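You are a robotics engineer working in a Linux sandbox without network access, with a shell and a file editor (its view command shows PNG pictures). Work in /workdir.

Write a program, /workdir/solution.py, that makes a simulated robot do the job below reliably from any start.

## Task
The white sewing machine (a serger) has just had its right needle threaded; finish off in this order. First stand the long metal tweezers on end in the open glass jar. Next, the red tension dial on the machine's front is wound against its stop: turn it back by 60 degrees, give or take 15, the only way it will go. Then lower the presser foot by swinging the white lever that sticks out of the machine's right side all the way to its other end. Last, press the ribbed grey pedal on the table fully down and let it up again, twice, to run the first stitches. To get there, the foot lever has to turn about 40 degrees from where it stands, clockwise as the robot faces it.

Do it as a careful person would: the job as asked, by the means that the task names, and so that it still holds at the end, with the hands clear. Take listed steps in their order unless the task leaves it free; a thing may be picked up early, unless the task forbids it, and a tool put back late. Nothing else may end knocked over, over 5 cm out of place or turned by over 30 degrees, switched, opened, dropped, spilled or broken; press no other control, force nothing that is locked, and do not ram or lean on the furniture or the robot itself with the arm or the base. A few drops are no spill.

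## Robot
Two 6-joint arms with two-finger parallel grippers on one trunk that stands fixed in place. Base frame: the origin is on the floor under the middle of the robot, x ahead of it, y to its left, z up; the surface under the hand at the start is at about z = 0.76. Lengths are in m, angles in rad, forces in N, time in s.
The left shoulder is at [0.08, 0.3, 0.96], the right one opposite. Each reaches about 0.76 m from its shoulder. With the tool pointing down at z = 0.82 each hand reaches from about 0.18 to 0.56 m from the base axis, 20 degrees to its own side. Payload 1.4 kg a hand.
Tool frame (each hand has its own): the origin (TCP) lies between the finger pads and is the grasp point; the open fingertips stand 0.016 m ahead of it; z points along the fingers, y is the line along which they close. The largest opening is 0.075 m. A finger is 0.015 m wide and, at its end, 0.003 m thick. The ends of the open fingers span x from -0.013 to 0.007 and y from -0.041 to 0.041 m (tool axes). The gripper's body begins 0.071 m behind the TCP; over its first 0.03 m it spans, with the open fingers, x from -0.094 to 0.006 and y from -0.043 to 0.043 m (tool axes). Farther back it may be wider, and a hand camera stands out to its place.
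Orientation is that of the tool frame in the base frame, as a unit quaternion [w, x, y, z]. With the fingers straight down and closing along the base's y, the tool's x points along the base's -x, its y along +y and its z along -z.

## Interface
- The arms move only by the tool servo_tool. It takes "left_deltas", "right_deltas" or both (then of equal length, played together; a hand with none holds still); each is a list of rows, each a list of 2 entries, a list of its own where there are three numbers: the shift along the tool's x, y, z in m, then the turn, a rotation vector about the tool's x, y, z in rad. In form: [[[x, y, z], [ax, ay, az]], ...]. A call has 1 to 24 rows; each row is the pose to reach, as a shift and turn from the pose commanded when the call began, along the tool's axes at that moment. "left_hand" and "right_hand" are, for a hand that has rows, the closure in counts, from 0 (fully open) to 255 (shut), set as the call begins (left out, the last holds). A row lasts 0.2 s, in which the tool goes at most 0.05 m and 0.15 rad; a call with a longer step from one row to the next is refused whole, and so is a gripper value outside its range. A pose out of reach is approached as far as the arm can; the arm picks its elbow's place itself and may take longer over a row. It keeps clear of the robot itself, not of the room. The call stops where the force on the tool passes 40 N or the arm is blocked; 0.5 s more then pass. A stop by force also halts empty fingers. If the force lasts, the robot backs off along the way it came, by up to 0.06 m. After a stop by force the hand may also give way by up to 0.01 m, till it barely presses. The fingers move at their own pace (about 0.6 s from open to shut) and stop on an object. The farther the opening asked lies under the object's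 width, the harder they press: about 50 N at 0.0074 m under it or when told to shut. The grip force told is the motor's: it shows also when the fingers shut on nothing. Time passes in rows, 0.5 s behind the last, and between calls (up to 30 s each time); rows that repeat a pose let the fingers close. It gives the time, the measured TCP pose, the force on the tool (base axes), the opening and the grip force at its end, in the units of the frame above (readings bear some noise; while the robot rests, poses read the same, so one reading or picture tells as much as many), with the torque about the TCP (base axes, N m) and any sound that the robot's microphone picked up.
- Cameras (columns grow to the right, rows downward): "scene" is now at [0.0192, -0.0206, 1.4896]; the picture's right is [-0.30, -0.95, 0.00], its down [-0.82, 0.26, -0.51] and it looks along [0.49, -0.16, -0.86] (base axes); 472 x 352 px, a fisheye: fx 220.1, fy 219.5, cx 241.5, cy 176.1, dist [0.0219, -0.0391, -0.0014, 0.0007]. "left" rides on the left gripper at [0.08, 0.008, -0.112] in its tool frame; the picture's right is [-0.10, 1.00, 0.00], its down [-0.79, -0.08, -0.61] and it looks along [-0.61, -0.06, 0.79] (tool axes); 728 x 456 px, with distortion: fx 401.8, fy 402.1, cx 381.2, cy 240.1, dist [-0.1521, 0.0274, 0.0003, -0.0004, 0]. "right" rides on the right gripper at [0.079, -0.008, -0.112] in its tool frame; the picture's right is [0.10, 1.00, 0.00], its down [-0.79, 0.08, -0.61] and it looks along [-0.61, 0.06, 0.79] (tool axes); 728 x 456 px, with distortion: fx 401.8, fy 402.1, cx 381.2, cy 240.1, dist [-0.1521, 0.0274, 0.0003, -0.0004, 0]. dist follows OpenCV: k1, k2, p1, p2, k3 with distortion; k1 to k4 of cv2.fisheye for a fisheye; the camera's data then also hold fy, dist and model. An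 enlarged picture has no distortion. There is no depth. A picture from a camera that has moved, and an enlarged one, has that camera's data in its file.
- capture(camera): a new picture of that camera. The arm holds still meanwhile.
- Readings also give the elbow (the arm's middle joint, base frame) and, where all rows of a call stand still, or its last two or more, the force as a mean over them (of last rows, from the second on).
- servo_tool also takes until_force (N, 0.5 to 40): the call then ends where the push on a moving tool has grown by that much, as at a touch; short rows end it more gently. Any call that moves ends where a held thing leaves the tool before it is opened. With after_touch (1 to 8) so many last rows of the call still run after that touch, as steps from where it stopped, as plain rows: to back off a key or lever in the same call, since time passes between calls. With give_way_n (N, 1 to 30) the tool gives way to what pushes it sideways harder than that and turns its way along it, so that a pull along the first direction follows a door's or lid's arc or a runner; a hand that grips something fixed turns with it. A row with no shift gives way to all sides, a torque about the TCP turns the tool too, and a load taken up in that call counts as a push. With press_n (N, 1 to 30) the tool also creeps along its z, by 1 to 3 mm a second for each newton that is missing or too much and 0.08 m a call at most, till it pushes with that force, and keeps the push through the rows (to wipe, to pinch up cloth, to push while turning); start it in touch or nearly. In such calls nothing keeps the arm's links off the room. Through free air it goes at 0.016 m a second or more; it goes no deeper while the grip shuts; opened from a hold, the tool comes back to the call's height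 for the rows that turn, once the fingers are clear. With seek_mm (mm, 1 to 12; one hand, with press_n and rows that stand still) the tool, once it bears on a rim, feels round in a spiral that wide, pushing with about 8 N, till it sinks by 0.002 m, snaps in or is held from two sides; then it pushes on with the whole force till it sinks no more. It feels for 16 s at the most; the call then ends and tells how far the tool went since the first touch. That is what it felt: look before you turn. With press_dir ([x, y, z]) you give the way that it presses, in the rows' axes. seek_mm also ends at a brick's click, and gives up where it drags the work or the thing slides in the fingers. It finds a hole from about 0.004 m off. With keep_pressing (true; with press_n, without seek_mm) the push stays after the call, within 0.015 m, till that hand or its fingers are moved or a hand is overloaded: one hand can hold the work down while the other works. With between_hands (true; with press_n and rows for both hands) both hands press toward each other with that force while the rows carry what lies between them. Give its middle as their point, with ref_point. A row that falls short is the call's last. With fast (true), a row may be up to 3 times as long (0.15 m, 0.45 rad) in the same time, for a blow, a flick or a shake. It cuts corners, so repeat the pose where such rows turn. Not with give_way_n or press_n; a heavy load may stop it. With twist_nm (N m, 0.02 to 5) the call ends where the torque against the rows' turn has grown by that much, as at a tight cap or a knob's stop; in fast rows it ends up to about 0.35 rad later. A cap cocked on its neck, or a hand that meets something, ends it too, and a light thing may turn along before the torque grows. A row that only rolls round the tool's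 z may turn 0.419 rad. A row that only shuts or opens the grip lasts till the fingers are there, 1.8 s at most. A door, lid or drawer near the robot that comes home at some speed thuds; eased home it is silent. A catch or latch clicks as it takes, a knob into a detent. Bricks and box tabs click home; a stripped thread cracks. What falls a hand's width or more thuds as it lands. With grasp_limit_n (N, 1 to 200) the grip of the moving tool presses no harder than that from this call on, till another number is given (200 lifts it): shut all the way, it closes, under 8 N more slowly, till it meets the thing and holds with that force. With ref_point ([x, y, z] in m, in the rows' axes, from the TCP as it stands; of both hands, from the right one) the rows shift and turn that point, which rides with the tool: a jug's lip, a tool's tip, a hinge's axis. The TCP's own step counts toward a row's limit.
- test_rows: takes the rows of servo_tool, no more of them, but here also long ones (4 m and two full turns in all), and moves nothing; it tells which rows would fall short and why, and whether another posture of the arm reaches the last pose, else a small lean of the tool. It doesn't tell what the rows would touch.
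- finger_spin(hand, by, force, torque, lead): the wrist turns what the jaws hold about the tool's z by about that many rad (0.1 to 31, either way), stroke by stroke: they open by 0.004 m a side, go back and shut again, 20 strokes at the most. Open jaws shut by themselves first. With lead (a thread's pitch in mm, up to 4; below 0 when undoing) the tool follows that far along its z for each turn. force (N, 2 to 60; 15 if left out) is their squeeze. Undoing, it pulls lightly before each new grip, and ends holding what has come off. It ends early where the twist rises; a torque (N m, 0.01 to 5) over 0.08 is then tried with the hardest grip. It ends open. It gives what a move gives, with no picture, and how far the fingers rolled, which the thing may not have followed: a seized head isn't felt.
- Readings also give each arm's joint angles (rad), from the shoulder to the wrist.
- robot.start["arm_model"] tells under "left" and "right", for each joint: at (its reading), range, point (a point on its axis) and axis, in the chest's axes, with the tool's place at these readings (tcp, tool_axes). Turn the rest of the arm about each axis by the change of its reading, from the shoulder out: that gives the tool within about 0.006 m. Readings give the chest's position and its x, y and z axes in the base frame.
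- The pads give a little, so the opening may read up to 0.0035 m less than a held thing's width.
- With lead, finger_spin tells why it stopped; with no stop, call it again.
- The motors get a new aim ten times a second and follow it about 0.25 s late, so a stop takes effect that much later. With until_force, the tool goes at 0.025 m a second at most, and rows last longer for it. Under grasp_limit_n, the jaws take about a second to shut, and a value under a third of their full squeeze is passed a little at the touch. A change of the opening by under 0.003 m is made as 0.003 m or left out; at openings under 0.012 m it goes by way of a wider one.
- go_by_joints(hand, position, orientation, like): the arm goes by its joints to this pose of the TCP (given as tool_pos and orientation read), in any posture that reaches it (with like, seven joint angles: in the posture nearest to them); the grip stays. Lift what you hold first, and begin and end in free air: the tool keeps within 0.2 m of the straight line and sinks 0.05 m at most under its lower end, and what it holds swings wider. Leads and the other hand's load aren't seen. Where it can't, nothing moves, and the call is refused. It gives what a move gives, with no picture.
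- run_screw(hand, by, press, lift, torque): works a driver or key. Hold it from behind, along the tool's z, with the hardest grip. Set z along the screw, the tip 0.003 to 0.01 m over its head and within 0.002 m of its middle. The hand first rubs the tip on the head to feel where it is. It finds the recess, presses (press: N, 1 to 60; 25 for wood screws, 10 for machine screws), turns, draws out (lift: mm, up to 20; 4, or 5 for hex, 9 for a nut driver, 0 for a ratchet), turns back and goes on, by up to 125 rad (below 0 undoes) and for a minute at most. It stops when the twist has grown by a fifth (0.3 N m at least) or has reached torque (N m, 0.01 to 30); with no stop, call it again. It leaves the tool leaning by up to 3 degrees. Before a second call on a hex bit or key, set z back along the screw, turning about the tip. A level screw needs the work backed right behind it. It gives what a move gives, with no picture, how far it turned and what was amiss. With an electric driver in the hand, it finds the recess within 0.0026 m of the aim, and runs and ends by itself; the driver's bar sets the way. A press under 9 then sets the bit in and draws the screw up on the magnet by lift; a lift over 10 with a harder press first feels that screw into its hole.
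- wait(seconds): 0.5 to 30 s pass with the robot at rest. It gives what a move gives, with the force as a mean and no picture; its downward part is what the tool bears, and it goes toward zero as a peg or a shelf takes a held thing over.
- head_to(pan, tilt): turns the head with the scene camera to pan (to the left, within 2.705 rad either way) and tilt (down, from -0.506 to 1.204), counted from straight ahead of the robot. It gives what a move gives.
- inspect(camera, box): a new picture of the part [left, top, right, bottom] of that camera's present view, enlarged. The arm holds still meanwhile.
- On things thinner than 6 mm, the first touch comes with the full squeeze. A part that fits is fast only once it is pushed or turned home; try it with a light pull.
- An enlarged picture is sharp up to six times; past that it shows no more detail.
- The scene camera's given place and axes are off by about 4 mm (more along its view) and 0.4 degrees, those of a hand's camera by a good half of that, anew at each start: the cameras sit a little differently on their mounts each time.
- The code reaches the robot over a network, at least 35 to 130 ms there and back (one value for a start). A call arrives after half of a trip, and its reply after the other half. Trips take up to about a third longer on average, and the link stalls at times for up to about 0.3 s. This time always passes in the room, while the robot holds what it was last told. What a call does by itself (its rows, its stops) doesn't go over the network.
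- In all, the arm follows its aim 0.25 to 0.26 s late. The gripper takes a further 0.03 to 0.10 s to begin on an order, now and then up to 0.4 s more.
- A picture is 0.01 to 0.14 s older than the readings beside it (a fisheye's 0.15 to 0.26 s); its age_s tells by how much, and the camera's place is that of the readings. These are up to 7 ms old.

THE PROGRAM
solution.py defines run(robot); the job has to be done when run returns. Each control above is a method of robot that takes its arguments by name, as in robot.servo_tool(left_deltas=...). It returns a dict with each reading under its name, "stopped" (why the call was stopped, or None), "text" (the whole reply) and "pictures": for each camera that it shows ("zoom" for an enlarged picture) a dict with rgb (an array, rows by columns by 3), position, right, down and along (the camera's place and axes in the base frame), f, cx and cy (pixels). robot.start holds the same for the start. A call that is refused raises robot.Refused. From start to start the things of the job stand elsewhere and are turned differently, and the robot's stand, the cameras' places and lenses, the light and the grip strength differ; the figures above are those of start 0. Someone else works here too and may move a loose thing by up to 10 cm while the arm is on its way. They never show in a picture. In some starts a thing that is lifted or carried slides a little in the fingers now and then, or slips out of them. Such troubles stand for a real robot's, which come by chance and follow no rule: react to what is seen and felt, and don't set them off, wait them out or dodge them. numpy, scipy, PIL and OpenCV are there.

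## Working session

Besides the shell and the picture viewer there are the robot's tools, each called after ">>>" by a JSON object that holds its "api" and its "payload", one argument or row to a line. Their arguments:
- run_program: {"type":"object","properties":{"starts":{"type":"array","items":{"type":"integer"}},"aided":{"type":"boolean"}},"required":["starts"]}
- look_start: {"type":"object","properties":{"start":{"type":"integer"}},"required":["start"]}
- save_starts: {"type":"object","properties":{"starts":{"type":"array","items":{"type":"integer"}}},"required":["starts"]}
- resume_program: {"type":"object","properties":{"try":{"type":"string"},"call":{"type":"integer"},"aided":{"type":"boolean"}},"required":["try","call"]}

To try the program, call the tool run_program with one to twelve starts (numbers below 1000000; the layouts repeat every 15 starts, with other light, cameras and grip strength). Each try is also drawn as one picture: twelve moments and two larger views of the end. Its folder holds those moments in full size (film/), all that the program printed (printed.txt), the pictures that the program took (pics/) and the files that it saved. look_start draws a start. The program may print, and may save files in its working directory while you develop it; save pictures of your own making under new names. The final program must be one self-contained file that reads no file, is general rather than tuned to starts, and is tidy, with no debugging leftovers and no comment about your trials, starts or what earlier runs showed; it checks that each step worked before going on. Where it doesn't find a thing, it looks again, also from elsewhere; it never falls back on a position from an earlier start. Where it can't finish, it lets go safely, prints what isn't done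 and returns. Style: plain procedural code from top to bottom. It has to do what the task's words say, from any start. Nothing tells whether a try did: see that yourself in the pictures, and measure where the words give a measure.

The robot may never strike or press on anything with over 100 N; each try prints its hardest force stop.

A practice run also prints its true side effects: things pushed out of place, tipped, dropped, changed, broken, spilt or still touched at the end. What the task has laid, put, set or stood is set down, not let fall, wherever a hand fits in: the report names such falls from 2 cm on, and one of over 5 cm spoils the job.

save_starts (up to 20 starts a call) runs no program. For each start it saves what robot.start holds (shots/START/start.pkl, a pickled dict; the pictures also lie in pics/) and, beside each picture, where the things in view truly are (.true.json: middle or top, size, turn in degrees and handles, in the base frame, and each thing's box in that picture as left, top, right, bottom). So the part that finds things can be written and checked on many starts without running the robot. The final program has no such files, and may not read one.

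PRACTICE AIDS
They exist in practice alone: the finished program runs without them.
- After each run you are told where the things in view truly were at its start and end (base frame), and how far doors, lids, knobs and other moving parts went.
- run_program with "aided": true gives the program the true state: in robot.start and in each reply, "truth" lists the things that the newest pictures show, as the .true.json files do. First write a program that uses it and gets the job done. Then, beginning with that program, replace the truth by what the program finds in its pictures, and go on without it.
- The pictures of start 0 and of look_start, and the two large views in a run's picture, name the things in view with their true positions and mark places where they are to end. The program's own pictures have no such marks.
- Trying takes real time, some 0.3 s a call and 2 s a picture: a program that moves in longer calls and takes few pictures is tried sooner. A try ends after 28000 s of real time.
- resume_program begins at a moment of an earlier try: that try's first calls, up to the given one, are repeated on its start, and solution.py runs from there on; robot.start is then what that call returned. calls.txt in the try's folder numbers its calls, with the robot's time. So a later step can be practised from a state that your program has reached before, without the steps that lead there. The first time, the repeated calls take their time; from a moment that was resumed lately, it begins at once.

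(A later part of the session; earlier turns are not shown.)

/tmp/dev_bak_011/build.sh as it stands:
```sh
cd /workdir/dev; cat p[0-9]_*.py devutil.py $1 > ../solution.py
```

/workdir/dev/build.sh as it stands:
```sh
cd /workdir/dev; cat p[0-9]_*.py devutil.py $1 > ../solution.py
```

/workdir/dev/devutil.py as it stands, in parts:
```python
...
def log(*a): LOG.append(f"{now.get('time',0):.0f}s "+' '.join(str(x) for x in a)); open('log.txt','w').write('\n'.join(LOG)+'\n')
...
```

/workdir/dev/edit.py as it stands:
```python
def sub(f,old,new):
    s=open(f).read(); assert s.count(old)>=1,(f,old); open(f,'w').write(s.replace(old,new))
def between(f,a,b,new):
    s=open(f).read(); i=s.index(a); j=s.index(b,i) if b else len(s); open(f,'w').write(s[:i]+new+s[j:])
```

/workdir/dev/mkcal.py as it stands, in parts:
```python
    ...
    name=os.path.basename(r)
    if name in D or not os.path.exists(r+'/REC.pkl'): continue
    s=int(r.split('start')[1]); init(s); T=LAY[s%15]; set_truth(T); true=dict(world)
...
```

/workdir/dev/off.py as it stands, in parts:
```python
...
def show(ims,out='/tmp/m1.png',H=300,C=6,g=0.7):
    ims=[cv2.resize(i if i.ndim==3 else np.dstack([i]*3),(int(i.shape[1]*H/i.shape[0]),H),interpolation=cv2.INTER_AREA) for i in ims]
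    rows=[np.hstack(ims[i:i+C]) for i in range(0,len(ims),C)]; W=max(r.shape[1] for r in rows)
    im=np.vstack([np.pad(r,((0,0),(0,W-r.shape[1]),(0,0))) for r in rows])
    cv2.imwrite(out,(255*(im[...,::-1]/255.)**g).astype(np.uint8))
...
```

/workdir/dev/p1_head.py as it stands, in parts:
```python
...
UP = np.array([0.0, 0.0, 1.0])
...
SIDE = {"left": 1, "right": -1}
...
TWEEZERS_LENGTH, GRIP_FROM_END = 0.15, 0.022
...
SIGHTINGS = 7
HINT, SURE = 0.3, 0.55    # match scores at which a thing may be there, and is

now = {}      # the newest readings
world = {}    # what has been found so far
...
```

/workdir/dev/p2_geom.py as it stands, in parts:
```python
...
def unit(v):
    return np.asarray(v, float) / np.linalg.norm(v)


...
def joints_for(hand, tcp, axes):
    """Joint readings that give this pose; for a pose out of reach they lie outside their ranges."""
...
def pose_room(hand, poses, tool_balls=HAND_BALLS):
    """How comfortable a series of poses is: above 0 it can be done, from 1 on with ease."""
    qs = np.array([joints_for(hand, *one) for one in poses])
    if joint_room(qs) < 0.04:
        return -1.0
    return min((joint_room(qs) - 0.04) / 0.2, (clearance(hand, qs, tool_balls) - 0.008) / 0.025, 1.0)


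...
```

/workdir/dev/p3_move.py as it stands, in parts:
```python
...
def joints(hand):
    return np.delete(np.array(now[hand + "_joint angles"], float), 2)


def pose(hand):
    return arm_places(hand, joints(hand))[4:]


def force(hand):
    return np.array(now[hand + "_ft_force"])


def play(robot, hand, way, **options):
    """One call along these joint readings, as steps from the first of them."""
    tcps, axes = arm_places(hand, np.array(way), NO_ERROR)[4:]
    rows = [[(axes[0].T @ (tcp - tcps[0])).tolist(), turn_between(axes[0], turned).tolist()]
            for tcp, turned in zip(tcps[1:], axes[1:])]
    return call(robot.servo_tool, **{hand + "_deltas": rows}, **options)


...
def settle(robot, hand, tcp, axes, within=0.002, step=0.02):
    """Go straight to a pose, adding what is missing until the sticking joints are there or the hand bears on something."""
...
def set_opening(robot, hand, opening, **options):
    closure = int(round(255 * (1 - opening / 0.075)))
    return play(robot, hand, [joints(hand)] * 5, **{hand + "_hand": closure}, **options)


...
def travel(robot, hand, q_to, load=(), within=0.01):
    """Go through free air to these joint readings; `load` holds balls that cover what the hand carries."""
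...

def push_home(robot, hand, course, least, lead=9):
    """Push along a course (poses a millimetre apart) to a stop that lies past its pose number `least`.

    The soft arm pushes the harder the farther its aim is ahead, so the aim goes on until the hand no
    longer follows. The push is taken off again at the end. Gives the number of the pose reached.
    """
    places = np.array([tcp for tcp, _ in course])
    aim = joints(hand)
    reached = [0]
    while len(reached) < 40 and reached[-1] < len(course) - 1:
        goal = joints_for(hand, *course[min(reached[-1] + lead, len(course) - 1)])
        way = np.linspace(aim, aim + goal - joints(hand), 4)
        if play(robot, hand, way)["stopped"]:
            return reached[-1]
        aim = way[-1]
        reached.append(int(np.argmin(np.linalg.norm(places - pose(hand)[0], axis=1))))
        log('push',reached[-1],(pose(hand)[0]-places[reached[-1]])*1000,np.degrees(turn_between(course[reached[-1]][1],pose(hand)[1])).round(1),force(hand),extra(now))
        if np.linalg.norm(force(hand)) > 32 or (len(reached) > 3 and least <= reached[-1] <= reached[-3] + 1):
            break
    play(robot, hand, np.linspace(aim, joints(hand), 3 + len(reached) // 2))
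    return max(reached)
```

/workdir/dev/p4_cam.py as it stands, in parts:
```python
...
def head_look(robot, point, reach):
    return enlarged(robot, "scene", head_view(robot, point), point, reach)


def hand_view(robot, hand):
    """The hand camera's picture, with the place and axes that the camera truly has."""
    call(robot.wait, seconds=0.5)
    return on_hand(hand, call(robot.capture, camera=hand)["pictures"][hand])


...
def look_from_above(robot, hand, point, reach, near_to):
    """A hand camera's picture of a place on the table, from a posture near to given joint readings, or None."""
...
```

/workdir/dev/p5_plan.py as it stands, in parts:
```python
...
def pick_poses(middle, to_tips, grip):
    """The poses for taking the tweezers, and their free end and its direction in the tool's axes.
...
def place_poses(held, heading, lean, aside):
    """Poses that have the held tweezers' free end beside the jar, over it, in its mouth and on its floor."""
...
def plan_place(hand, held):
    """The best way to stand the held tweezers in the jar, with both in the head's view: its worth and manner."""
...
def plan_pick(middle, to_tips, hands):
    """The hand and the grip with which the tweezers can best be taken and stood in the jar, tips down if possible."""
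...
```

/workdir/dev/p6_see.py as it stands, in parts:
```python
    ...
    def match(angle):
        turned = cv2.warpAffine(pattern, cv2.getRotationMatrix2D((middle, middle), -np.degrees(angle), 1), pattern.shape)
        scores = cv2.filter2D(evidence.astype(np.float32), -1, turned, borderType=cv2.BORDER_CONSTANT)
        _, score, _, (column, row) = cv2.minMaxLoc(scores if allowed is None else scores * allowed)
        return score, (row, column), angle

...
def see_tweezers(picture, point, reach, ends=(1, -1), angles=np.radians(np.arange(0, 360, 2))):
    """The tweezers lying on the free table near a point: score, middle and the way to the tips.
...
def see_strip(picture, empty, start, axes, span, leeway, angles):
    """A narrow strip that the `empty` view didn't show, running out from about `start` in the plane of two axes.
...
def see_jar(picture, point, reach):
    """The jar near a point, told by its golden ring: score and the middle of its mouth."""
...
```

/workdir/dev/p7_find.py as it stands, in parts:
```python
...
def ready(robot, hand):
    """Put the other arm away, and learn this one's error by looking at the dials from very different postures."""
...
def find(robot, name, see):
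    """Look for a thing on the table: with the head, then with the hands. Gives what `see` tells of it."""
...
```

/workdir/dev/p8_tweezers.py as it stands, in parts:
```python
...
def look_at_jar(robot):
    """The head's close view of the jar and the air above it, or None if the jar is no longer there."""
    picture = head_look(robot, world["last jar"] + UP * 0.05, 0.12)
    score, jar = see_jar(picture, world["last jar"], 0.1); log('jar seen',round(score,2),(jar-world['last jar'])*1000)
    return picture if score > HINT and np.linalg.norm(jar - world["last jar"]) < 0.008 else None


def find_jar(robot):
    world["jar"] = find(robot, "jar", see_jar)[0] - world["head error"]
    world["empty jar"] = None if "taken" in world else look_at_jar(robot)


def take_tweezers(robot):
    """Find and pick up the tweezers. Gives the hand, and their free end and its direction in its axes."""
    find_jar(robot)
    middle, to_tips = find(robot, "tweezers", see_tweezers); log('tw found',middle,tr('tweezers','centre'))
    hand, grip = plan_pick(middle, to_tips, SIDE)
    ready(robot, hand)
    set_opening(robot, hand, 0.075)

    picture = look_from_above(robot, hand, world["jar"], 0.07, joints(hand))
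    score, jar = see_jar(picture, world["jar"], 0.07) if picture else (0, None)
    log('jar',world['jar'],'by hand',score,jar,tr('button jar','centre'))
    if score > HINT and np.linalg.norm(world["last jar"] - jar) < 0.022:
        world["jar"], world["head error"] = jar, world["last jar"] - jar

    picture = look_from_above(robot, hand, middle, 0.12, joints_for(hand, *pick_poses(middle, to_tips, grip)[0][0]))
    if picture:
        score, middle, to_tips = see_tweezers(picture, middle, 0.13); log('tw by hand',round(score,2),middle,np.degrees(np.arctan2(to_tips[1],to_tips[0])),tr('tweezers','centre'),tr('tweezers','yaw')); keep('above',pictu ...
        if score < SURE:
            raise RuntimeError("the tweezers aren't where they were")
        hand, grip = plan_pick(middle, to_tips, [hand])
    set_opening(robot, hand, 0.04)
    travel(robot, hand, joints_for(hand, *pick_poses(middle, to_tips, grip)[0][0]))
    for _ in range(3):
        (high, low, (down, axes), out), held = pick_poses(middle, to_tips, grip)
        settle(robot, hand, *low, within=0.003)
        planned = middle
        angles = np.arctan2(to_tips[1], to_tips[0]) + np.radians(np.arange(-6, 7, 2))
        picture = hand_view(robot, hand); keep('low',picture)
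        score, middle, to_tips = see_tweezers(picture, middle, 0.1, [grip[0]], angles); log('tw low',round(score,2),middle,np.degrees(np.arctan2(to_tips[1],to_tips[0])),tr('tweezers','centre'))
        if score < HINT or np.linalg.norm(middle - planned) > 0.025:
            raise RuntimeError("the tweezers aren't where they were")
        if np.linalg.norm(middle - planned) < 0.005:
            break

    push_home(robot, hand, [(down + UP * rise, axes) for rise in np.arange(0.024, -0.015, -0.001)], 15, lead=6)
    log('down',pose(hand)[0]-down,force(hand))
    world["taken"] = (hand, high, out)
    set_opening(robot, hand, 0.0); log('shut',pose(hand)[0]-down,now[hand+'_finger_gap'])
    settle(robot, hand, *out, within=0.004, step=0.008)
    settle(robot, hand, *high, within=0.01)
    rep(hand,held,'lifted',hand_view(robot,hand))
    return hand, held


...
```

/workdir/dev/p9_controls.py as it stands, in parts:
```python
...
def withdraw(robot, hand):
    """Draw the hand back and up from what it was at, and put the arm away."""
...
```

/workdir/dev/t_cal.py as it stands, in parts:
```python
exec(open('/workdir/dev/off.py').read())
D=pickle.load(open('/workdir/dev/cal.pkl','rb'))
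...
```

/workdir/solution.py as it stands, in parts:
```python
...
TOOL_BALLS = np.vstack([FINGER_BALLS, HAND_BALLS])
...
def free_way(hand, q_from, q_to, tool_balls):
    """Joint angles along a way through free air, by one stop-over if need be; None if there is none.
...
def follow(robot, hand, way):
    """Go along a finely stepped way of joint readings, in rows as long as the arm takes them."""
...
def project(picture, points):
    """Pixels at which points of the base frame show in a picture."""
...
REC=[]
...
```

>>> {"api": "resume_program", "payload": {
  "try": "017_start37",
  "call": 265
}}

```text
start 37: the program ran to its end; ended at 334 s after 7 calls; force stops 0; side effects: tweezers is still touched; tweezers leg is still touched; picture: runs/018_start37/film.png
truly, at the start (base frame, m): tweezers middle [0.269, -0.26, 0.764], turned 133.0 degrees; button jar middle [0.245, -0.032, 0.809], turned 2.0 degrees; foot lever middle [0.662, -0.208, 0.951], turned to 36.0 degrees (shut -8.0, open 36.0); pedal middle [0.442, -0.3, 0.797], turned to -0.0 degrees (shut 0.0, open 12.0); foot control middle [0.442, -0.3, 0.769], turned -90.0 degrees; woven swatch middle [0.44, 0.319, 0.761], its own corners [[0.374, 0.359, 0.761], [0.38, 0.274, 0.761], [0.505, 0.28, 0.761], [0.499, 0.364, 0.761]], 100% lying open; tweezer leg middle [0.278, -0.262, 0.764], turned to -0.0 degrees (shut 0.0, open 5.0); woven swatch middle [0.445, 0.434, 0.761], its own corners [[0.386, 0.483, 0.761], [0.379, 0.399, 0.761], [0.503, 0.385, 0.761], [0.51, 0.469, 0.761]], 100% lying open; serger plug middle [0.435, -0.485, 0.801], turned -90.0 degrees; pin dish middle [0.595, 0.272, 0.771], turned -90.0 degrees; front cover middle [0.517, -0.13, 0.786], turned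 to 90.0 degrees (shut 0.0, open 90.0); lint brush middle [0.571, 0.419, 0.765], turned -85.0 degrees; needle pack middle [0.635, 0.35, 0.763], turned -96.0 degrees; serger cord middle [0.644, -0.36, 0.792]; looper air button middle [0.614, -0.135, 0.86], slid to -0.0 (shut 0.0, open 0.002); jersey swatch middle [0.44, 0.544, 0.76], its own corners [[0.375, 0.585, 0.76], [0.379, 0.5, 0.76], [0.504, 0.504, 0.76], [0.5, 0.588, 0.76]], 100% lying open
truly, at the end (base frame, m): button jar middle [0.245, -0.032, 0.809], turned 2.0 degrees; foot lever middle [0.662, -0.208, 0.951], turned to 36.0 degrees (shut -8.0, open 36.0); pedal middle [0.442, -0.3, 0.797], turned to -0.0 degrees (shut 0.0, open 12.0); front cover middle [0.517, -0.13, 0.786], turned to 90.0 degrees (shut 0.0, open 90.0); foot control middle [0.442, -0.3, 0.769], turned -90.0 degrees; threading lever middle [0.596, -0.1, 0.823], turned to -0.0 degrees (shut 0.0, open 80.0); feed dog middle [0.62, 0.015, 0.869], slid to 0.0 (shut -0.003, open 0.003); needle bar middle [0.621, 0.012, 0.927], slid to 0.0 (shut 0.0, open 0.025); presser foot middle [0.639, 0.014, 0.892], slid to 0.005 (shut -0.001, open 0.005); looper fine-tuning knob middle [0.649, -0.085, 0.878], turned to -0.0 degrees (shut -90.0, open 50.0); woven swatch middle [0.44, 0.319, 0.761], its own corners [[0.374, 0.359, 0.761], [0.38, 0.274, 0.761], [0.505, 0.28, 0.761], [0.499, 0.364, 0.761]], 100% lying open; white thread tail middle [0.677, 0.04, 0.872]; serger middle [0.696, -0.102, 1.005], turned -90.0 degrees
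truly, parts that move: foot lever turns from -8 (shut) to 36 (open) degrees: 36 at the start, 36 to 36 on the way, 36 at the end; pedal turns from 0 (shut) to 12 (open) degrees: -0 at the start, -0 to -0 on the way, -0 at the end; tweezer leg turns from 0 (shut) to 5 (open) degrees: -0 at the start, -0 to 4.6 on the way, -0 at the end; front cover turns from 0 (shut) to 90 (open) degrees: 90 at the start, 90 to 90 on the way, 90 at the end; looper air button slides from 0 (shut) to 2 (open) mm: -0 at the start, -0 to -0 on the way, -0 at the end; threading lever turns from 0 (shut) to 80 (open) degrees: -0 at the start, -0 to -0 on the way, -0 at the end; looper fine-tuning knob turns from -90 (shut) to 50 (open) degrees: -0 at the start, -0 to -0 on the way, -0 at the end; needle bar slides from 0 (shut) to 25 (open) mm: 0 at the start, 0 to 0 on the way, 0 at the end
0.9974  0.0664  0.0294]]
left hand would fall short: row 4, 5, 6, 7, 8, 9, 10 (row 4: joint 4 at its end (1 is at the shoulder); short by 0.007 m and 0.017 rad; no clear posture reaches the last pose from here; it does with the tool turned by [0.017, -0.017, -0.262] rad about the base axes)
time: 330.3
left_tool_pos: [0.2322, -0.0334, 0.9316]
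left_orientation: [0.455, 0.568, 0.408, -0.551]
left_ft_force: [-2.0, 0.4, 2.7]
left_wrist_torque: [0.02, 0.04, -0.01]
left_finger_gap: 0.007
left_gripper_force: 49.8
left_joint angles: [0.677, 0.37, 0.0, 2.677, -1.529, 0.421, -0.017]
left_elbow: [0.15, 0.2281, 1.206]
right_tool_pos: [0.2798, -0.2977, 1.4279]
right_orientation: [0.798, -0.001, 0.603, -0.001]
right_ft_force: [-0.2, -1.7, 1.1]
right_wrist_torque: [0.03, 0.04, 0.03]
right_finger_gap: 0.04
right_gripper_force: 0.1
right_joint angles: [0.051, -0.609, 0.0, 1.288, 0.613, 1.62, -0.016]
right_elbow: [-0.0709, -0.3069, 1.1771]
left joints allow a turn about the tool's z of: [0.175, -1.047]
chest position: [0.0, 0.0001, 0.96]
chest axes: [[1.0, 0.0, 0.0], [0.0, 1.0, 0.0], [0.0, 0.0, 1.0]]
head pan, tilt: [-0.141, 1.178] [-0.0002  0.0008 -0.0042] [ 0.677  0.37   2.677 -1.529  0.421 -0.017] [-2.   0.4  2.7]
 [-0.0002  0.0009 -0.0096] [ 0.677  0.393  2.677 -1.543  0.421 -0.021] [-2.2  1.2  1.2]
 [-0.001   0.0003 -0.0139] [ 0.681  0.4    2.676 -1.527  0.421 -0.045] [-0.7  0.4  2.5]
 [-0.001   0.0003 -0.0139] [ 0.681  0.4    2.676 -1.527  0.421 -0.045] [-0.5  0.8  1.3]
 [-0.0007  0.0002 -0.019 ] [ 0.681  0.422  2.674 -1.538  0.421 -0.051] [-3.2  2.   1.4]
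time: 334.3
left_tool_pos: [0.2327, -0.0335, 0.9116]
left_orientation: [0.446, 0.572, 0.415, -0.549]
left_ft_force: [-1.1, 0.9, -1.1]
left_wrist_torque: [-0.01, -0.02, 0.01]
left_finger_gap: 0.007
left_gripper_force: 50.5
left_joint angles: [0.679, 0.442, 0.0, 2.67, -1.543, 0.421, -0.056]
left_elbow: [0.1631, 0.2163, 1.1989]
right_tool_pos: [0.2798, -0.2977, 1.4279]
right_orientation: [0.798, -0.001, 0.603, -0.001]
right_ft_force: [0.1, -0.8, 2.3]
right_wrist_torque: [0.01, 0.02, -0.01]
right_finger_gap: 0.04
right_gripper_force: 0.1
right_joint angles: [0.051, -0.609, 0.0, 1.29, 0.613, 1.62, -0.016]
right_elbow: [-0.0709, -0.3069, 1.1771]
left joints allow a turn about the tool's z of: [0.0, -1.047]
chest position: [0.0, 0.0001, 0.96]
chest axes: [[1.0, 0.0, 0.0], [0.0, 1.0, 0.0], [0.0, 0.0, 1.0]]
head pan, tilt: [-0.141, 1.178] [ 0.0006  0.0002 -0.0239] [ 0.679  0.442  2.67  -1.543  0.421 -0.056] [-1.1  0.9 -1.1]
```

```bash
cd /workdir
for k in shut lifted over mouth; do echo $k; cat runs/01[2-7]_start*/log.txt | awk -v k=$k '$2==k{ if(k=="shut") print $NF; else print $3}' | sort | uniq -c | tr '\n' ';'; echo; done; cat runs/01[5-7]_start*/log.txt | grep -A1 -E ' (over|mouth) ' | grep -E 'over|mouth|strip' | awk '{ if($2=="strip") print n,g,$3; else {n=$2;g=$3} }' | sort | awk '{a[$1" "$2]=a[$1" "$2]" "$3} END{for(k in a) print k":"a[k]}' | sort
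```

```text
shut
      1 0.0004;      1 0.0011;      3 0.0016;      1 0.0017;      5 0.0018;      2 0.0019;     15 0.002;      3 0.0021;      1 0.0022;      2 0.0069;      6 0.007;
lifted
      1 0.0004;      1 0.0011;      3 0.0016;      1 0.0017;      5 0.0018;      2 0.0019;     15 0.002;      3 0.0021;      1 0.0022;      2 0.0069;      6 0.007;
over
      4 0.0;      1 0.0004;      1 0.0011;      2 0.0016;      2 0.0018;      2 0.0019;     14 0.002;      4 0.0021;      1 0.0022;      3 0.0069;      6 0.007;      1 0.0749;
mouth
      1 0.0004;      1 0.0011;      2 0.0016;      2 0.0018;      2 0.0019;     11 0.002;      3 0.0021;      1 0.0022;      1 0.0069;      1 0.007;
mouth 0.0004: 0.97
mouth 0.0016: 0.94 0.95
mouth 0.0018: 0.95 0.99
mouth 0.0019: 0.95 0.99
mouth 0.0021: 0.99
mouth 0.002: 0.56 0.96 0.97 0.98 0.99 0.99 0.99 0.99
mouth 0.0069: 0.92
mouth 0.007: 0.54
over 0.0004: 0.99
over 0.0016: 0.72 0.89
over 0.0018: 0.98 0.99
over 0.0019: 0.74 0.99
over 0.0021: 1.0
over 0.002: 0.09 0.89 0.91 0.98 0.98 0.99 0.99 0.99 0.99 0.99
over 0.0069: 0.25 0.89 0.96
over 0.007: 0.15 0.16 0.18 0.19 0.44 0.79
over 0.0: 0.43 0.47 0.48 0.51
```

```bash
cd /workdir && python3 - <<'EOF'
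import glob,re,numpy as np
for r in sorted(glob.glob('runs/01[56]_start*')):
    cur=[];out=[]
    for l in open(r+'/log.txt'):
        w=l.split()
        if w[1]=='push':
            v=np.array(re.search(r'\[(.*?)\]',l).group(1).split(),float); cur.append(np.linalg.norm(v))
        elif cur:
            out.append(f"{w[1]}:{max(cur):.0f}/{len(cur)}"); cur=[]
    print(r,out)
EOF
```

```text
runs/015_start30 ['down:5/6', 'floor:3/8', 'lever:5/9', 'pedal:4/12', 'pedal:5/14']
runs/015_start31 ['down:1/5', 'floor:3/6', 'lever:4/8', 'pedal:4/12', 'pedal:4/11']
runs/015_start32 ['down:3/5', 'floor:3/7', 'lever:6/10', 'pedal:3/14', 'pedal:3/12']
runs/015_start33 ['down:3/6', 'floor:2/9', 'lever:4/9', 'pedal:3/12', 'pedal:4/13']
runs/015_start36 ['down:1/6', 'floor:3/8', 'lever:4/9', 'pedal:3/13', 'pedal:3/14']
runs/015_start38 ['down:1/6', 'floor:1/9', 'lever:4/9', 'pedal:4/11', 'pedal:4/11']
runs/015_start40 ['down:3/6', 'lever:4/10', 'pedal:4/15', 'pedal:4/14']
runs/015_start44 ['down:4/7', 'floor:2/7', 'lever:4/9', 'pedal:3/13', 'pedal:4/13']
runs/016_start22 ['down:3/8', 'floor:1/7', 'lever:4/9', 'pedal:4/13', 'pedal:2/12']
runs/016_start25 ['down:2/7', 'floor:3/8', 'lever:4/9', 'pedal:5/12', 'pedal:5/12']
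runs/016_start26 ['down:5/6', 'floor:2/7', 'lever:8/10', 'pedal:4/15', 'pedal:4/13']
runs/016_start27 ['down:3/8', 'floor:2/8', 'lever:4/9', 'pedal:4/12', 'pedal:3/12']
runs/016_start29 ['down:3/6', 'floor:2/7', 'lever:5/11', 'pedal:3/13', 'pedal:2/12']
runs/016_start34 ['down:1/5', 'floor:2/8', 'lever:3/8', 'pedal:4/10', 'pedal:4/10']
runs/016_start35 ['down:1/7', 'floor:1/8', 'lever:3/8', 'pedal:3/12', 'pedal:2/12']
runs/016_start39 ['down:5/7', 'floor:1/7', 'lever:4/9', 'pedal:4/12', 'pedal:4/11']
```

```bash
cd /workdir/dev && mkdir -p old/ctx4 && cp p[0-9]_*.py devutil.py old/ctx4/ && python3 - <<'EOF'
import re,glob
from edit import *
# strip the inline debugging
for f in sorted(glob.glob('p[0-9]_*.py')):
    out=[]
    for l in open(f).read().split('\n'):
        if re.match(r"\s*(log|rep|keep)\(",l) or re.match(r"\s*if picture: keep\(",l): continue
        l=re.sub(r"; (log|rep|keep)\(.*$","",l)
        out.append(l)
    s='\n'.join(out).strip('\n')+'\n'
    open(f,'w').write(s if f.startswith('p1') else '\n\n'+s)

between('p3_move.py','def push_home',None,'''def push_home(robot, hand, course, least, lead=9):
    """Push along a course (poses a millimetre apart) to a stop that lies past its pose number `least`.

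    The soft arm pushes the harder the farther its aim is ahead, so the aim goes on until the hand no
    longer follows. The push is taken off again at the end. Gives the number of the pose reached.
    """
    places = np.array([tcp for tcp, _ in course])
    aim = joints(hand)
    reached = [0]
    while len(reached) < 30 and reached[-1] < len(course) - 1:
        goal = joints_for(hand, *course[min(reached[-1] + lead, len(course) - 1)])
        way = np.linspace(aim, aim + goal - joints(hand), 4)
        if play(robot, hand, way)["stopped"]:
            return reached[-1]
        aim = way[-1]
        gaps = np.linalg.norm(places - pose(hand)[0], axis=1)
        reached.append(int(np.argmin(gaps)))
        stalled = len(reached) > 3 and least <= reached[-1] <= reached[-3] + 1
        if stalled or gaps.min() > 0.013 or np.linalg.norm(force(hand)) > 32:
            break
    play(robot, hand, np.linspace(aim, joints(hand), 3 + len(reached) // 2))
    if gaps.min() > 0.013:
        raise RuntimeError(f"the {hand} hand strayed from its course")
    return max(reached)
''')

between('p8_tweezers.py','def take_tweezers',None,'''def take_tweezers(robot):
    """Find and pick up the tweezers. Gives the hand, and their free end and its direction in its axes."""
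    find_jar(robot)
    middle, to_tips = find(robot, "tweezers", see_tweezers)
    hand, grip = plan_pick(middle, to_tips, SIDE)
    ready(robot, hand)
    set_opening(robot, hand, 0.075)

    picture = look_from_above(robot, hand, world["jar"], 0.07, joints(hand))
    score, jar = see_jar(picture, world["jar"], 0.07) if picture else (0, None)
    if score > HINT and np.linalg.norm(world["last jar"] - jar) < 0.022:
        world["jar"], world["head error"] = jar, world["last jar"] - jar

    picture = look_from_above(robot, hand, middle, 0.12, joints_for(hand, *pick_poses(middle, to_tips, grip)[0][0]))
    if picture:
        score, middle, to_tips = see_tweezers(picture, middle, 0.13)
        if score < SURE:
            raise RuntimeError("the tweezers aren't where they were")
        hand, grip = plan_pick(middle, to_tips, [hand])
    set_opening(robot, hand, 0.04)
    travel(robot, hand, joints_for(hand, *pick_poses(middle, to_tips, grip)[0][0]))
    score, jar = see_jar(head_look(robot, world["last jar"], 0.18), world["last jar"], 0.16)
    if score > SURE and np.linalg.norm(world["last jar"] - jar) > 0.008:
        raise RuntimeError("the jar has been moved")

    seen_whole = middle
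    for _ in range(3):
        (high, low, (down, axes), out), held = pick_poses(middle, to_tips, grip)
        settle(robot, hand, *low, within=0.003)
        planned = middle
        angles = np.arctan2(to_tips[1], to_tips[0]) + np.radians(np.arange(-6, 7, 2))
        score, middle, to_tips = see_tweezers(hand_view(robot, hand), middle, 0.1, [grip[0]], angles)
        if score < HINT or np.linalg.norm(middle - planned) > 0.025:
            raise RuntimeError("the tweezers aren't where they were")
        lengthwise = (middle - seen_whole) @ to_tips
        middle = middle - to_tips * (lengthwise - np.clip(lengthwise, -0.008, 0.008))
        if np.linalg.norm(middle - planned) < 0.005:
            break

    push_home(robot, hand, [(down + UP * rise, axes) for rise in np.arange(0.024, -0.015, -0.001)], 15, lead=6)
    world["taken"] = (hand, high, out)
    set_opening(robot, hand, 0.0)
    settle(robot, hand, *out, within=0.004, step=0.008)
    settle(robot, hand, *high, within=0.01)
    return hand, held


def see_held(picture, empty, hand, as_taken):
    """How the tweezers now sit in the fingers: the score, and their free end and its direction in the tool's axes."""
    tip, along = as_taken
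    tcp, axes = pose(hand)
    tcp = tcp + world["head error"]
    gripped = tip - along * (TWEEZERS_LENGTH - GRIP_FROM_END)
    plane = axes @ np.column_stack([along, unit(UP - along * along[2])])
    score, start, way = see_strip(picture, empty, tcp + axes @ gripped, plane, (0.035, 0.11), 0.015,
                                  np.radians(np.arange(-46, 100, 2)))
    if score < PLAIN and now[hand + "_finger_gap"] < 0.0003:
        raise RuntimeError("the tweezers aren't in the fingers")
    along = axes.T @ way
    aside = axes.T @ (start - tcp) - gripped
    return score, (gripped + aside - along * (aside @ along) + along * (TWEEZERS_LENGTH - GRIP_FROM_END), along)


def aim_at_jar(robot, hand, as_taken):
    """Bring the held tweezers' free end into the jar's mouth. Gives the hand's pose for the jar's floor.

    The head sees how they sit in the fingers. Where they are felt there but too thin to be seen from
    any side, they are taken to sit as they were picked up.
    """
    held = as_taken
    for _ in range(10):
        manner = plan_place(hand, held)[1]
        if manner is None:
            raise RuntimeError("the jar is out of reach")
        beside, over = place_poses(held, *manner)[:2]
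        load = [[*(held[0] - held[1] * back), 0.008] for back in (0, 0.03, 0.06, 0.09)]
        travel(robot, hand, joints_for(hand, *beside), load)
        empty = look_at_jar(robot)
        if empty:
            world["empty jar"] = world["empty jar"] or empty
            settle(robot, hand, *over, within=0.003, step=0.015)
        picture = empty and look_at_jar(robot)
        if not picture:
            find_jar(robot)
            continue

        planned = held
        score, seen = see_held(picture, empty, hand, as_taken)
        in_sight = score > SURE
        if in_sight:
            held = seen
        elif len(world["blind headings"]) < 2:
            world["blind headings"].append(manner[0])
            continue
        _, over, mouth, floor = place_poses(held, *manner)
        if np.linalg.norm(held[0] - planned[0]) > 0.012 or pose_room(hand, [over, mouth, floor]) <= 0:
            continue

        settle(robot, hand, *over, within=0.003, step=0.01)
        settle(robot, hand, *mouth, within=0.003, step=0.01)
        picture = look_at_jar(robot)
        if picture:
            score, seen = see_held(picture, empty, hand, as_taken)
            if not in_sight or (score > HINT and np.linalg.norm(seen[0] - held[0]) < 0.018):
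                return floor
        settle(robot, hand, *over, within=0.005, step=0.01)
    raise RuntimeError("the tweezers can't be brought into the jar's mouth")


def put_in_jar(robot, hand, held):
    """Lower the held tweezers into the jar until they stand on its floor, and let go."""
    tcp, axes = aim_at_jar(robot, hand, held)
    way = unit(tcp - pose(hand)[0])
    course = [(tcp + way * depth, axes) for depth in np.arange(-0.025, 0.02, 0.001)]
    settle(robot, hand, *course[0], within=0.004, step=0.008)
    if push_home(robot, hand, course, 8, lead=5) < 5:
        raise RuntimeError("the tweezers don't go down to the jar's floor")
    set_opening(robot, hand, 0.03)
    del world["taken"]
    withdraw(robot, hand)


def seen_in_jar(robot):
    """Whether the jar's mouth shows a strip that it didn't show while it was empty."""
    picture = world.get("empty jar") and look_at_jar(robot)
    return bool(picture) and see_strip(picture, world["empty jar"], world["last jar"], np.eye(3),
                                       (-0.014, 0.014), 0.018, np.radians(np.arange(0, 180, 6)))[0] > SURE


def stand_tweezers(robot):
    if not seen_in_jar(robot):
        put_in_jar(robot, *take_tweezers(robot))
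        if not seen_in_jar(robot):
            raise RuntimeError("the tweezers aren't seen in the jar")
    world["jar filled"] = True
''')
sub('p1_head.py','HINT, SURE = 0.3, 0.55    # match scores at which a thing may be there, and is','HINT, SURE, PLAIN = 0.3, 0.55, 0.65    # match scores at which a thing may be there, is there, and is beyond doubt')
EOF
grep -n -E "log\(|rep\(|keep\(|extra\(|tr\(" p[0-9]_*.py; cat p9_controls.py | sed -n 25,60p
```

```text
p6_see.py:98:        blue = cv2.GaussianBlur(np.log(colours[..., 2] + 12), (0, 0), 0.7)
p6_see.py:115:    change = cv2.GaussianBlur(np.log(new + 8) - np.log(old + 8), (0, 0), 1.0)
p6_see.py:143:    grey = cv2.GaussianBlur(np.log(colours.mean(axis=-1) + 8), (0, 0), 0.8)
p6_see.py:158:    red, green, blue = np.moveaxis(np.log(cv2.GaussianBlur(colours, (0, 0), 1.0) + 5), -1, 0)
        settle(robot, hand, *dial_pose(camera_side, roll, 0.035), within=0.003)
        angle = see_pointer(hand_look(robot, hand, world["dial"], 0.03))
        if angle is not None:
            return angle
    raise RuntimeError("the red dial's mark isn't to be seen")


def turn_dial(robot):
    """Turn the red dial away from its stop in short bites, till its mark shows the angle asked for."""
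    hand, side = choose([(hand, side, [dial_pose(side, roll, gap) for roll in (-0.3, 0.3) for gap in (0.005, 0.07)])
                         for side in (-1, 1) for hand in SIDE])
    ready(robot, hand)
    travel(robot, hand, joints_for(hand, *dial_pose(side, 0.0, 0.07)))
    set_opening(robot, hand, 0.05)
    angle = read_dial(robot, hand, side)
    goal = world.setdefault("dial goal", angle - np.sign(angle) * DIAL_TURN)
    for _ in range(7):
        if abs(goal - angle) < np.radians(5):
            break
        bite = np.clip(goal - angle, -0.58, 0.58)
        for gap in (0.022, 0.005):
            settle(robot, hand, *dial_pose(side, -bite / 2, gap), within=0.0015, step=0.005)
        set_opening(robot, hand, 0.0)
        if now[hand + "_finger_gap"] > DIAL_RADIUS:
            tcp, axes = pose(hand)
            move(robot, hand, tcp, axes @ turn_about(2, bite))
        set_opening(robot, hand, 0.05)
        tcp, axes = pose(hand)
        move(robot, hand, tcp - 0.03 * axes[:, 2], axes, step=0.008)
        angle = read_dial(robot, hand, side)
    settle(robot, hand, *dial_pose(side, 0.0, 0.07), within=0.01)
    if abs(goal - angle) > np.radians(10):
        raise RuntimeError(f"the dial's mark is {np.degrees(abs(goal - angle)):.0f} degrees from where it should be")


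def lever_pose(manner, angle, over=0.0, back=0.0):
```

```bash
cd /workdir && wc -l dev/p[0-9]_*.py && grep -n "PLAIN" dev/p[0-9]_*.py && tail -32 dev/p9_controls.py && cat dev/p[0-9]_*.py > /tmp/clean.py && python3 -m py_compile /tmp/clean.py && echo compiled
```

```text
   72 dev/p1_head.py
  145 dev/p2_geom.py
  111 dev/p3_move.py
   94 dev/p4_cam.py
   78 dev/p5_plan.py
  168 dev/p6_see.py
  118 dev/p7_find.py
  151 dev/p8_tweezers.py
  180 dev/p9_controls.py
 1117 total
dev/p1_head.py:68:HINT, SURE, PLAIN = 0.3, 0.55, 0.65    # match scores at which a thing may be there, is there, and is beyond doubt
dev/p8_tweezers.py:73:    if score < PLAIN and now[hand + "_finger_gap"] < 0.0003:
        withdraw(robot, hand)


def get_bearings(robot):
    find_machine(robot)
    world["pedal"] = find(robot, "pedal", see_pedal)


def run(robot):
    steps = [("find the serger and its pedal", get_bearings, 2),
             ("stand the tweezers in the jar", stand_tweezers, 7),
             ("turn the red dial back", turn_dial, 3),
             ("lower the presser foot", lower_foot, 3),
             ("press the pedal twice", press_pedal, 4)]
    try:
        raise_arms(robot)
        while steps:
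            name, step, tries = steps[0]
            try:
                step(robot)
                steps.pop(0)
            except (RuntimeError, robot.Refused) as trouble:
                print(f"Trouble at the step '{name}': {trouble}.")
                let_go(robot)
                if tries == 1:
                    break
                steps[0] = (name, step, tries - 1)
        let_go(robot)
    except (RuntimeError, robot.Refused) as trouble:
        print(f"The arms can't be put away: {trouble}.")
    if steps:
        print("Not done: " + "; ".join(name for name, _, _ in steps) + ".")
compiled
```

```bash
cd /workdir/dev
cat > devutil.py <<'EOF'


import pickle,builtins
LOG=[]; REC=[]
np.set_printoptions(precision=4,suppress=True,linewidth=200)
def log(*a): LOG.append(f"{now.get('time',0):.0f}s "+' '.join(str(x) for x in a)); open('log.txt','w').write('\n'.join(LOG)+'\n')
def things(r):
    t=r.get('truth',[]); t=t['things'] if isinstance(t,dict) else t
    return {x['name']:x for x in t}
def extra(r): return [l for l in r['text'].split('\n') if not l.startswith(('left_','right_','left joints','right joints','chest','head','time')) and 'times; it has' not in l]
def tr(name,key='now'): return things(now).get(name,{}).get(key)
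def keep(name,picture,**k): REC.append(dict(name=name,picture=picture,truth=things(now),world=dict(world),arms=dict(arms),**k)); pickle.dump(REC,open('REC.pkl','wb'))
def print(*a): builtins.print(*a); log('TROUBLE',*a)
def wrap(name,after):
    f=globals()[name]
    def g(*a,**k):
        r=f(*a,**k); after(r,*a,**k); return r
    globals()[name]=g
def _call(r,control,**k):
    e=extra(r)
    if r.get('stopped') or (e and any(x.strip() for x in e) and not r.get('pictures')): log('reply',r.get('stopped'),e)
wrap('call',_call)
def _tw(r,picture,point,reach,*m):
    log('tw','low' if m else f'reach{reach}',round(r[0],2),r[1],round(float(np.degrees(np.arctan2(r[2][1],r[2][0])))),tr('tweezers','centre'),tr('tweezers','yaw'))
    if m or r[0]>HINT: keep('tw',picture,point=point,reach=reach,more=m)
wrap('see_tweezers',_tw)
wrap('see_jar',lambda r,p,pt,reach: log('jar',reach,round(r[0],2),r[1][:2],tr('button jar','centre')))
wrap('see_pedal',lambda r,p,pt,reach: log('pedal seen',reach,round(r[0],2),r[1][:2]))
def _strip(r,picture,empty,start,axes,span,*a):
    log('strip' if span[0]>0 else 'standing',round(r[0],2)); keep('held' if span[0]>0 else 'end',picture,empty=empty)
wrap('see_strip',_strip)
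wrap('see_held',lambda r,p,e,hand,t: log('held',now[hand+'_finger_gap'],(r[1][0]-t[0])*1000,r[1][1]))
wrap('see_pointer',lambda r,p: log('read',None if r is None else round(float(np.degrees(r)),1)))
wrap('plan_pick',lambda r,*a: log('pick',r))
wrap('choose',lambda r,*a: log('choose',r))
wrap('push_home',lambda r,robot,hand,course,least,**k: log('pushed',len(course),least,'to',r,force(hand)))
wrap('set_opening',lambda r,robot,hand,o: o==0 and log('shut',hand,now[hand+'_finger_gap']))
for _n in ('get_bearings','stand_tweezers','turn_dial','lower_foot','press_pedal','take_tweezers','aim_at_jar'): wrap(_n,lambda r,*a,_n=_n: log('DONE',_n))
EOF
cat > e9.py <<'EOF'
# fault injection: drop once on the way to the jar; tweezers step only
_travel=travel; DONE=[]
def travel(robot,hand,q_to,load=(),within=0.01):
    if len(load) and not DONE:
        DONE.append(1); way=free_way(hand,joints(hand),q_to,np.vstack([TOOL_BALLS,*load])); follow(robot,hand,way[:int(len(way)*FRAC)])
        set_opening(robot,hand,0.04); log('DROP',extra(now)); set_opening(robot,hand,0.0)
    _travel(robot,hand,q_to,load,within)
FRAC=0.55
def turn_dial(robot): pass
lower_foot=press_pedal=turn_dial
EOF
cat > chk.py <<'EOF'
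exec(open('/workdir/dev/off.py').read())
import re,os
ims=[]
for r in sorted(glob.glob(f'/workdir/runs/{sys.argv[1]}_start*')):
    L=[l.split() for l in open(r+'/log.txt').read().split('\n') if l]
    g=lambda k,i:[w[i] for w in L if w[1:1+len(k.split())]==k.split()]
    print(r.split('/')[-1],'tw',g('tw reach0.13',3),'low',g('tw low',3),'strip',g('strip',2),'standing',g('standing',2),'dial',g('read',2),'push',g('pushed',5),'shut',g('shut',3)[:2],[' '.join(w)[:130] for w in L if w[1]=='TROUBLE' or (w[1]=='reply' and (w[2]!='None' or 'thud' in ' '.join(w)))])
    R=pickle.load(open(r+'/REC.pkl','rb'))
    E=[e for e in R if e['name']=='end']
    if E:
        p=E[-1]['picture']; c=project(p,E[-1]['world']['last jar']).astype(int); h=130
        im=np.pad(p['rgb'],((h,h),(h,h),(0,0)))[c[1]:c[1]+2*h,c[0]:c[0]+2*h].copy(); cv2.putText(im,r.split('start')[1],(5,20),0,0.7,(255,255,255),2); ims.append(im)
if ims: show(ims,H=220,C=6)
EOF
cd .. && sh dev/build.sh e9.py && python3 -m py_compile solution.py && echo ok
```

```text
ok
```

>>> {"api": "run_program", "payload": {
  "starts": [37,17],
  "aided": true
}}

```text
start 37: the program ran to its end; ended at 806 s after 621 calls; force stops 0; side effects: none; picture: runs/019_start37/film.png
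truly, at the start (base frame, m): tweezers middle [0.269, -0.26, 0.764], turned 133.0 degrees; button jar middle [0.245, -0.032, 0.809], turned 2.0 degrees; foot lever middle [0.662, -0.208, 0.951], turned to 36.0 degrees (shut -8.0, open 36.0); pedal middle [0.442, -0.3, 0.797], turned to -0.0 degrees (shut 0.0, open 12.0); foot control middle [0.442, -0.3, 0.769], turned -90.0 degrees; woven swatch middle [0.44, 0.319, 0.761], its own corners [[0.374, 0.359, 0.761], [0.38, 0.274, 0.761], [0.505, 0.28, 0.761], [0.499, 0.364, 0.761]], 100% lying open; tweezer leg middle [0.278, -0.262, 0.764], turned to -0.0 degrees (shut 0.0, open 5.0); woven swatch middle [0.445, 0.434, 0.761], its own corners [[0.386, 0.483, 0.761], [0.379, 0.399, 0.761], [0.503, 0.385, 0.761], [0.51, 0.469, 0.761]], 100% lying open; serger plug middle [0.435, -0.485, 0.801], turned -90.0 degrees; pin dish middle [0.595, 0.272, 0.771], turned -90.0 degrees; front cover middle [0.517, -0.13, 0.786], turned to 90.0 degrees (shut 0.0, open 90.0); lint brush middle [0.571, 0.419, 0.765], turned -85.0 degrees; needle pack middle [0.635, 0.35, 0.763], turned -96.0 degrees; serger cord middle [0.644, -0.36, 0.792]; looper air button middle [0.614, -0.135, 0.86], slid to -0.0 (shut 0.0, open 0.002); jersey swatch middle [0.44, 0.544, 0.76], its own corners [[0.375, 0.585, 0.76], [0.379, 0.5, 0.76], [0.504, 0.504, 0.76], [0.5, 0.588, 0.76]], 100% lying open
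truly, at the end (base frame, m): tweezers middle [0.243, -0.031, 0.832], turned -77.0 degrees; button jar middle [0.246, -0.04, 0.809], turned 6.0 degrees; foot lever middle [0.662, -0.208, 0.951], turned to 36.0 degrees (shut -8.0, open 36.0); pedal middle [0.442, -0.3, 0.797], turned to -0.0 degrees (shut 0.0, open 12.0)
truly, parts that move: foot lever turns from -8 (shut) to 36 (open) degrees: 36 at the start, 36 to 36 on the way, 36 at the end; pedal turns from 0 (shut) to 12 (open) degrees: -0 at the start, -0 to -0 on the way, -0 at the end; tweezer leg turns from 0 (shut) to 5 (open) degrees: -0 at the start, -0 to 4.6 on the way, -0 at the end; front cover turns from 0 (shut) to 90 (open) degrees: 90 at the start, 90 to 90 on the way, 90 at the end; looper air button slides from 0 (shut) to 2 (open) mm: -0 at the start, -0 to -0 on the way, -0 at the end; threading lever turns from 0 (shut) to 80 (open) degrees: -0 at the start, -0 to -0 on the way, -0 at the end; looper fine-tuning knob turns from -90 (shut) to 50 (open) degrees: -0 at the start, -0 to -0 on the way, -0 at the end; red tension dial turns from -60 (shut) to 60 (open) degrees: -60 at the start, -60 to -60 on the way, -60 at the end
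Trouble at the step 'stand the tweezers in the jar': the tweezers aren't in the fingers.
Trouble at the step 'stand the tweezers in the jar': the jar is out of reach.
Trouble at the step 'stand the tweezers in the jar': the jar is out of reach.
Trouble at the step 'stand the tweezers in the jar': the tweezers aren't seen in the jar.
Trouble at the step 'stand the tweezers in the jar': the tweezers can't be brought to the jar from where they lie.
Trouble at the step 'stand the tweezers in the jar': the tweezers aren't where they were.
Trouble at the step 'stand the tweezers in the jar': the tweezers can't be brought to the jar from where they lie.
Not done: stand the tweezers in the jar; turn the red dial back; lower the presser foot; press the pedal twice.

start 17: the program ran to its end; ended at 459 s after 386 calls; force stops 0; side effects: none; picture: runs/019_start17/film.png
truly, at the start (base frame, m): button jar middle [0.256, -0.054, 0.809], turned -169.0 degrees; foot lever middle [0.762, -0.258, 0.951], turned to 36.0 degrees (shut -8.0, open 36.0); pedal middle [0.542, -0.35, 0.797], turned to -0.0 degrees (shut 0.0, open 12.0); woven swatch middle [0.54, 0.269, 0.761], its own corners [[0.474, 0.309, 0.761], [0.48, 0.224, 0.761], [0.605, 0.23, 0.761], [0.599, 0.314, 0.761]], 100% lying open; foot control middle [0.542, -0.35, 0.769], turned -90.0 degrees; woven swatch middle [0.545, 0.384, 0.761], its own corners [[0.486, 0.433, 0.761], [0.479, 0.349, 0.761], [0.603, 0.335, 0.761], [0.61, 0.419, 0.761]], 100% lying open; jersey swatch middle [0.54, 0.494, 0.76], its own corners [[0.475, 0.535, 0.76], [0.479, 0.45, 0.76], [0.604, 0.454, 0.76], [0.6, 0.538, 0.76]], 100% lying open; front cover middle [0.617, -0.18, 0.786], turned to 90.0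 degrees (shut 0.0, open 90.0); serger plug middle [0.535, -0.535, 0.801], turned -90.0 degrees; lint brush middle [0.671, 0.369, 0.765], turned -85.0 degrees; pin dish middle [0.695, 0.222, 0.771], turned -90.0 degrees; fabric offcut middle [0.545, 0.572, 0.761], its own corners [[0.497, 0.582, 0.761], [0.501, 0.558, 0.761], [0.593, 0.563, 0.761], [0.588, 0.588, 0.761]], 100% lying open; threading lever middle [0.696, -0.15, 0.823], turned to -0.0 degrees (shut 0.0, open 80.0); needle pack middle [0.735, 0.3, 0.763], turned -96.0 degrees; fabric offcut middle [0.544, 0.611, 0.761], its own corners [[0.5, 0.633, 0.761], [0.498, 0.609, 0.761], [0.588, 0.591, 0.761], [0.59, 0.615, 0.761]], 100% lying open; needle pack middle [0.739, 0.355, 0.763], turned -89.0 degrees
truly, at the end (base frame, m): tweezers middle [0.255, -0.061, 0.833], turned -132.0 degrees; button jar middle [0.256, -0.054, 0.809], turned -169.0 degrees; foot lever middle [0.762, -0.258, 0.951], turned to 36.0 degrees (shut -8.0, open 36.0); pedal middle [0.542, -0.35, 0.797], turned to -0.0 degrees (shut 0.0, open 12.0)
truly, parts that move: foot lever turns from -8 (shut) to 36 (open) degrees: 36 at the start, 36 to 36 on the way, 36 at the end; pedal turns from 0 (shut) to 12 (open) degrees: -0 at the start, -0 to -0 on the way, -0 at the end; front cover turns from 0 (shut) to 90 (open) degrees: 90 at the start, 90 to 90 on the way, 90 at the end; threading lever turns from 0 (shut) to 80 (open) degrees: -0 at the start, -0 to -0 on the way, -0 at the end; feed dog slides from -3 (shut) to 3 (open) mm: 0 at the start, 0 to 0 on the way, 0 at the end; presser foot slides from -1 (shut) to 5 (open) mm: 5 at the start, 5 to 5 on the way, 5 at the end; red tension dial turns from -60 (shut) to 60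 (open) degrees: -60 at the start, -60 to -60 on the way, -60 at the end; tweezer leg turns from 0 (shut) to 5 (open) degrees: -0 at the start, -0 to 4.6 on the way, -0 at the end
Trouble at the step 'stand the tweezers in the jar': the tweezers aren't in the fingers.
Trouble at the step 'stand the tweezers in the jar': the tweezers aren't where they were.
Trouble at the step 'stand the tweezers in the jar': the tweezers aren't where they were.
```

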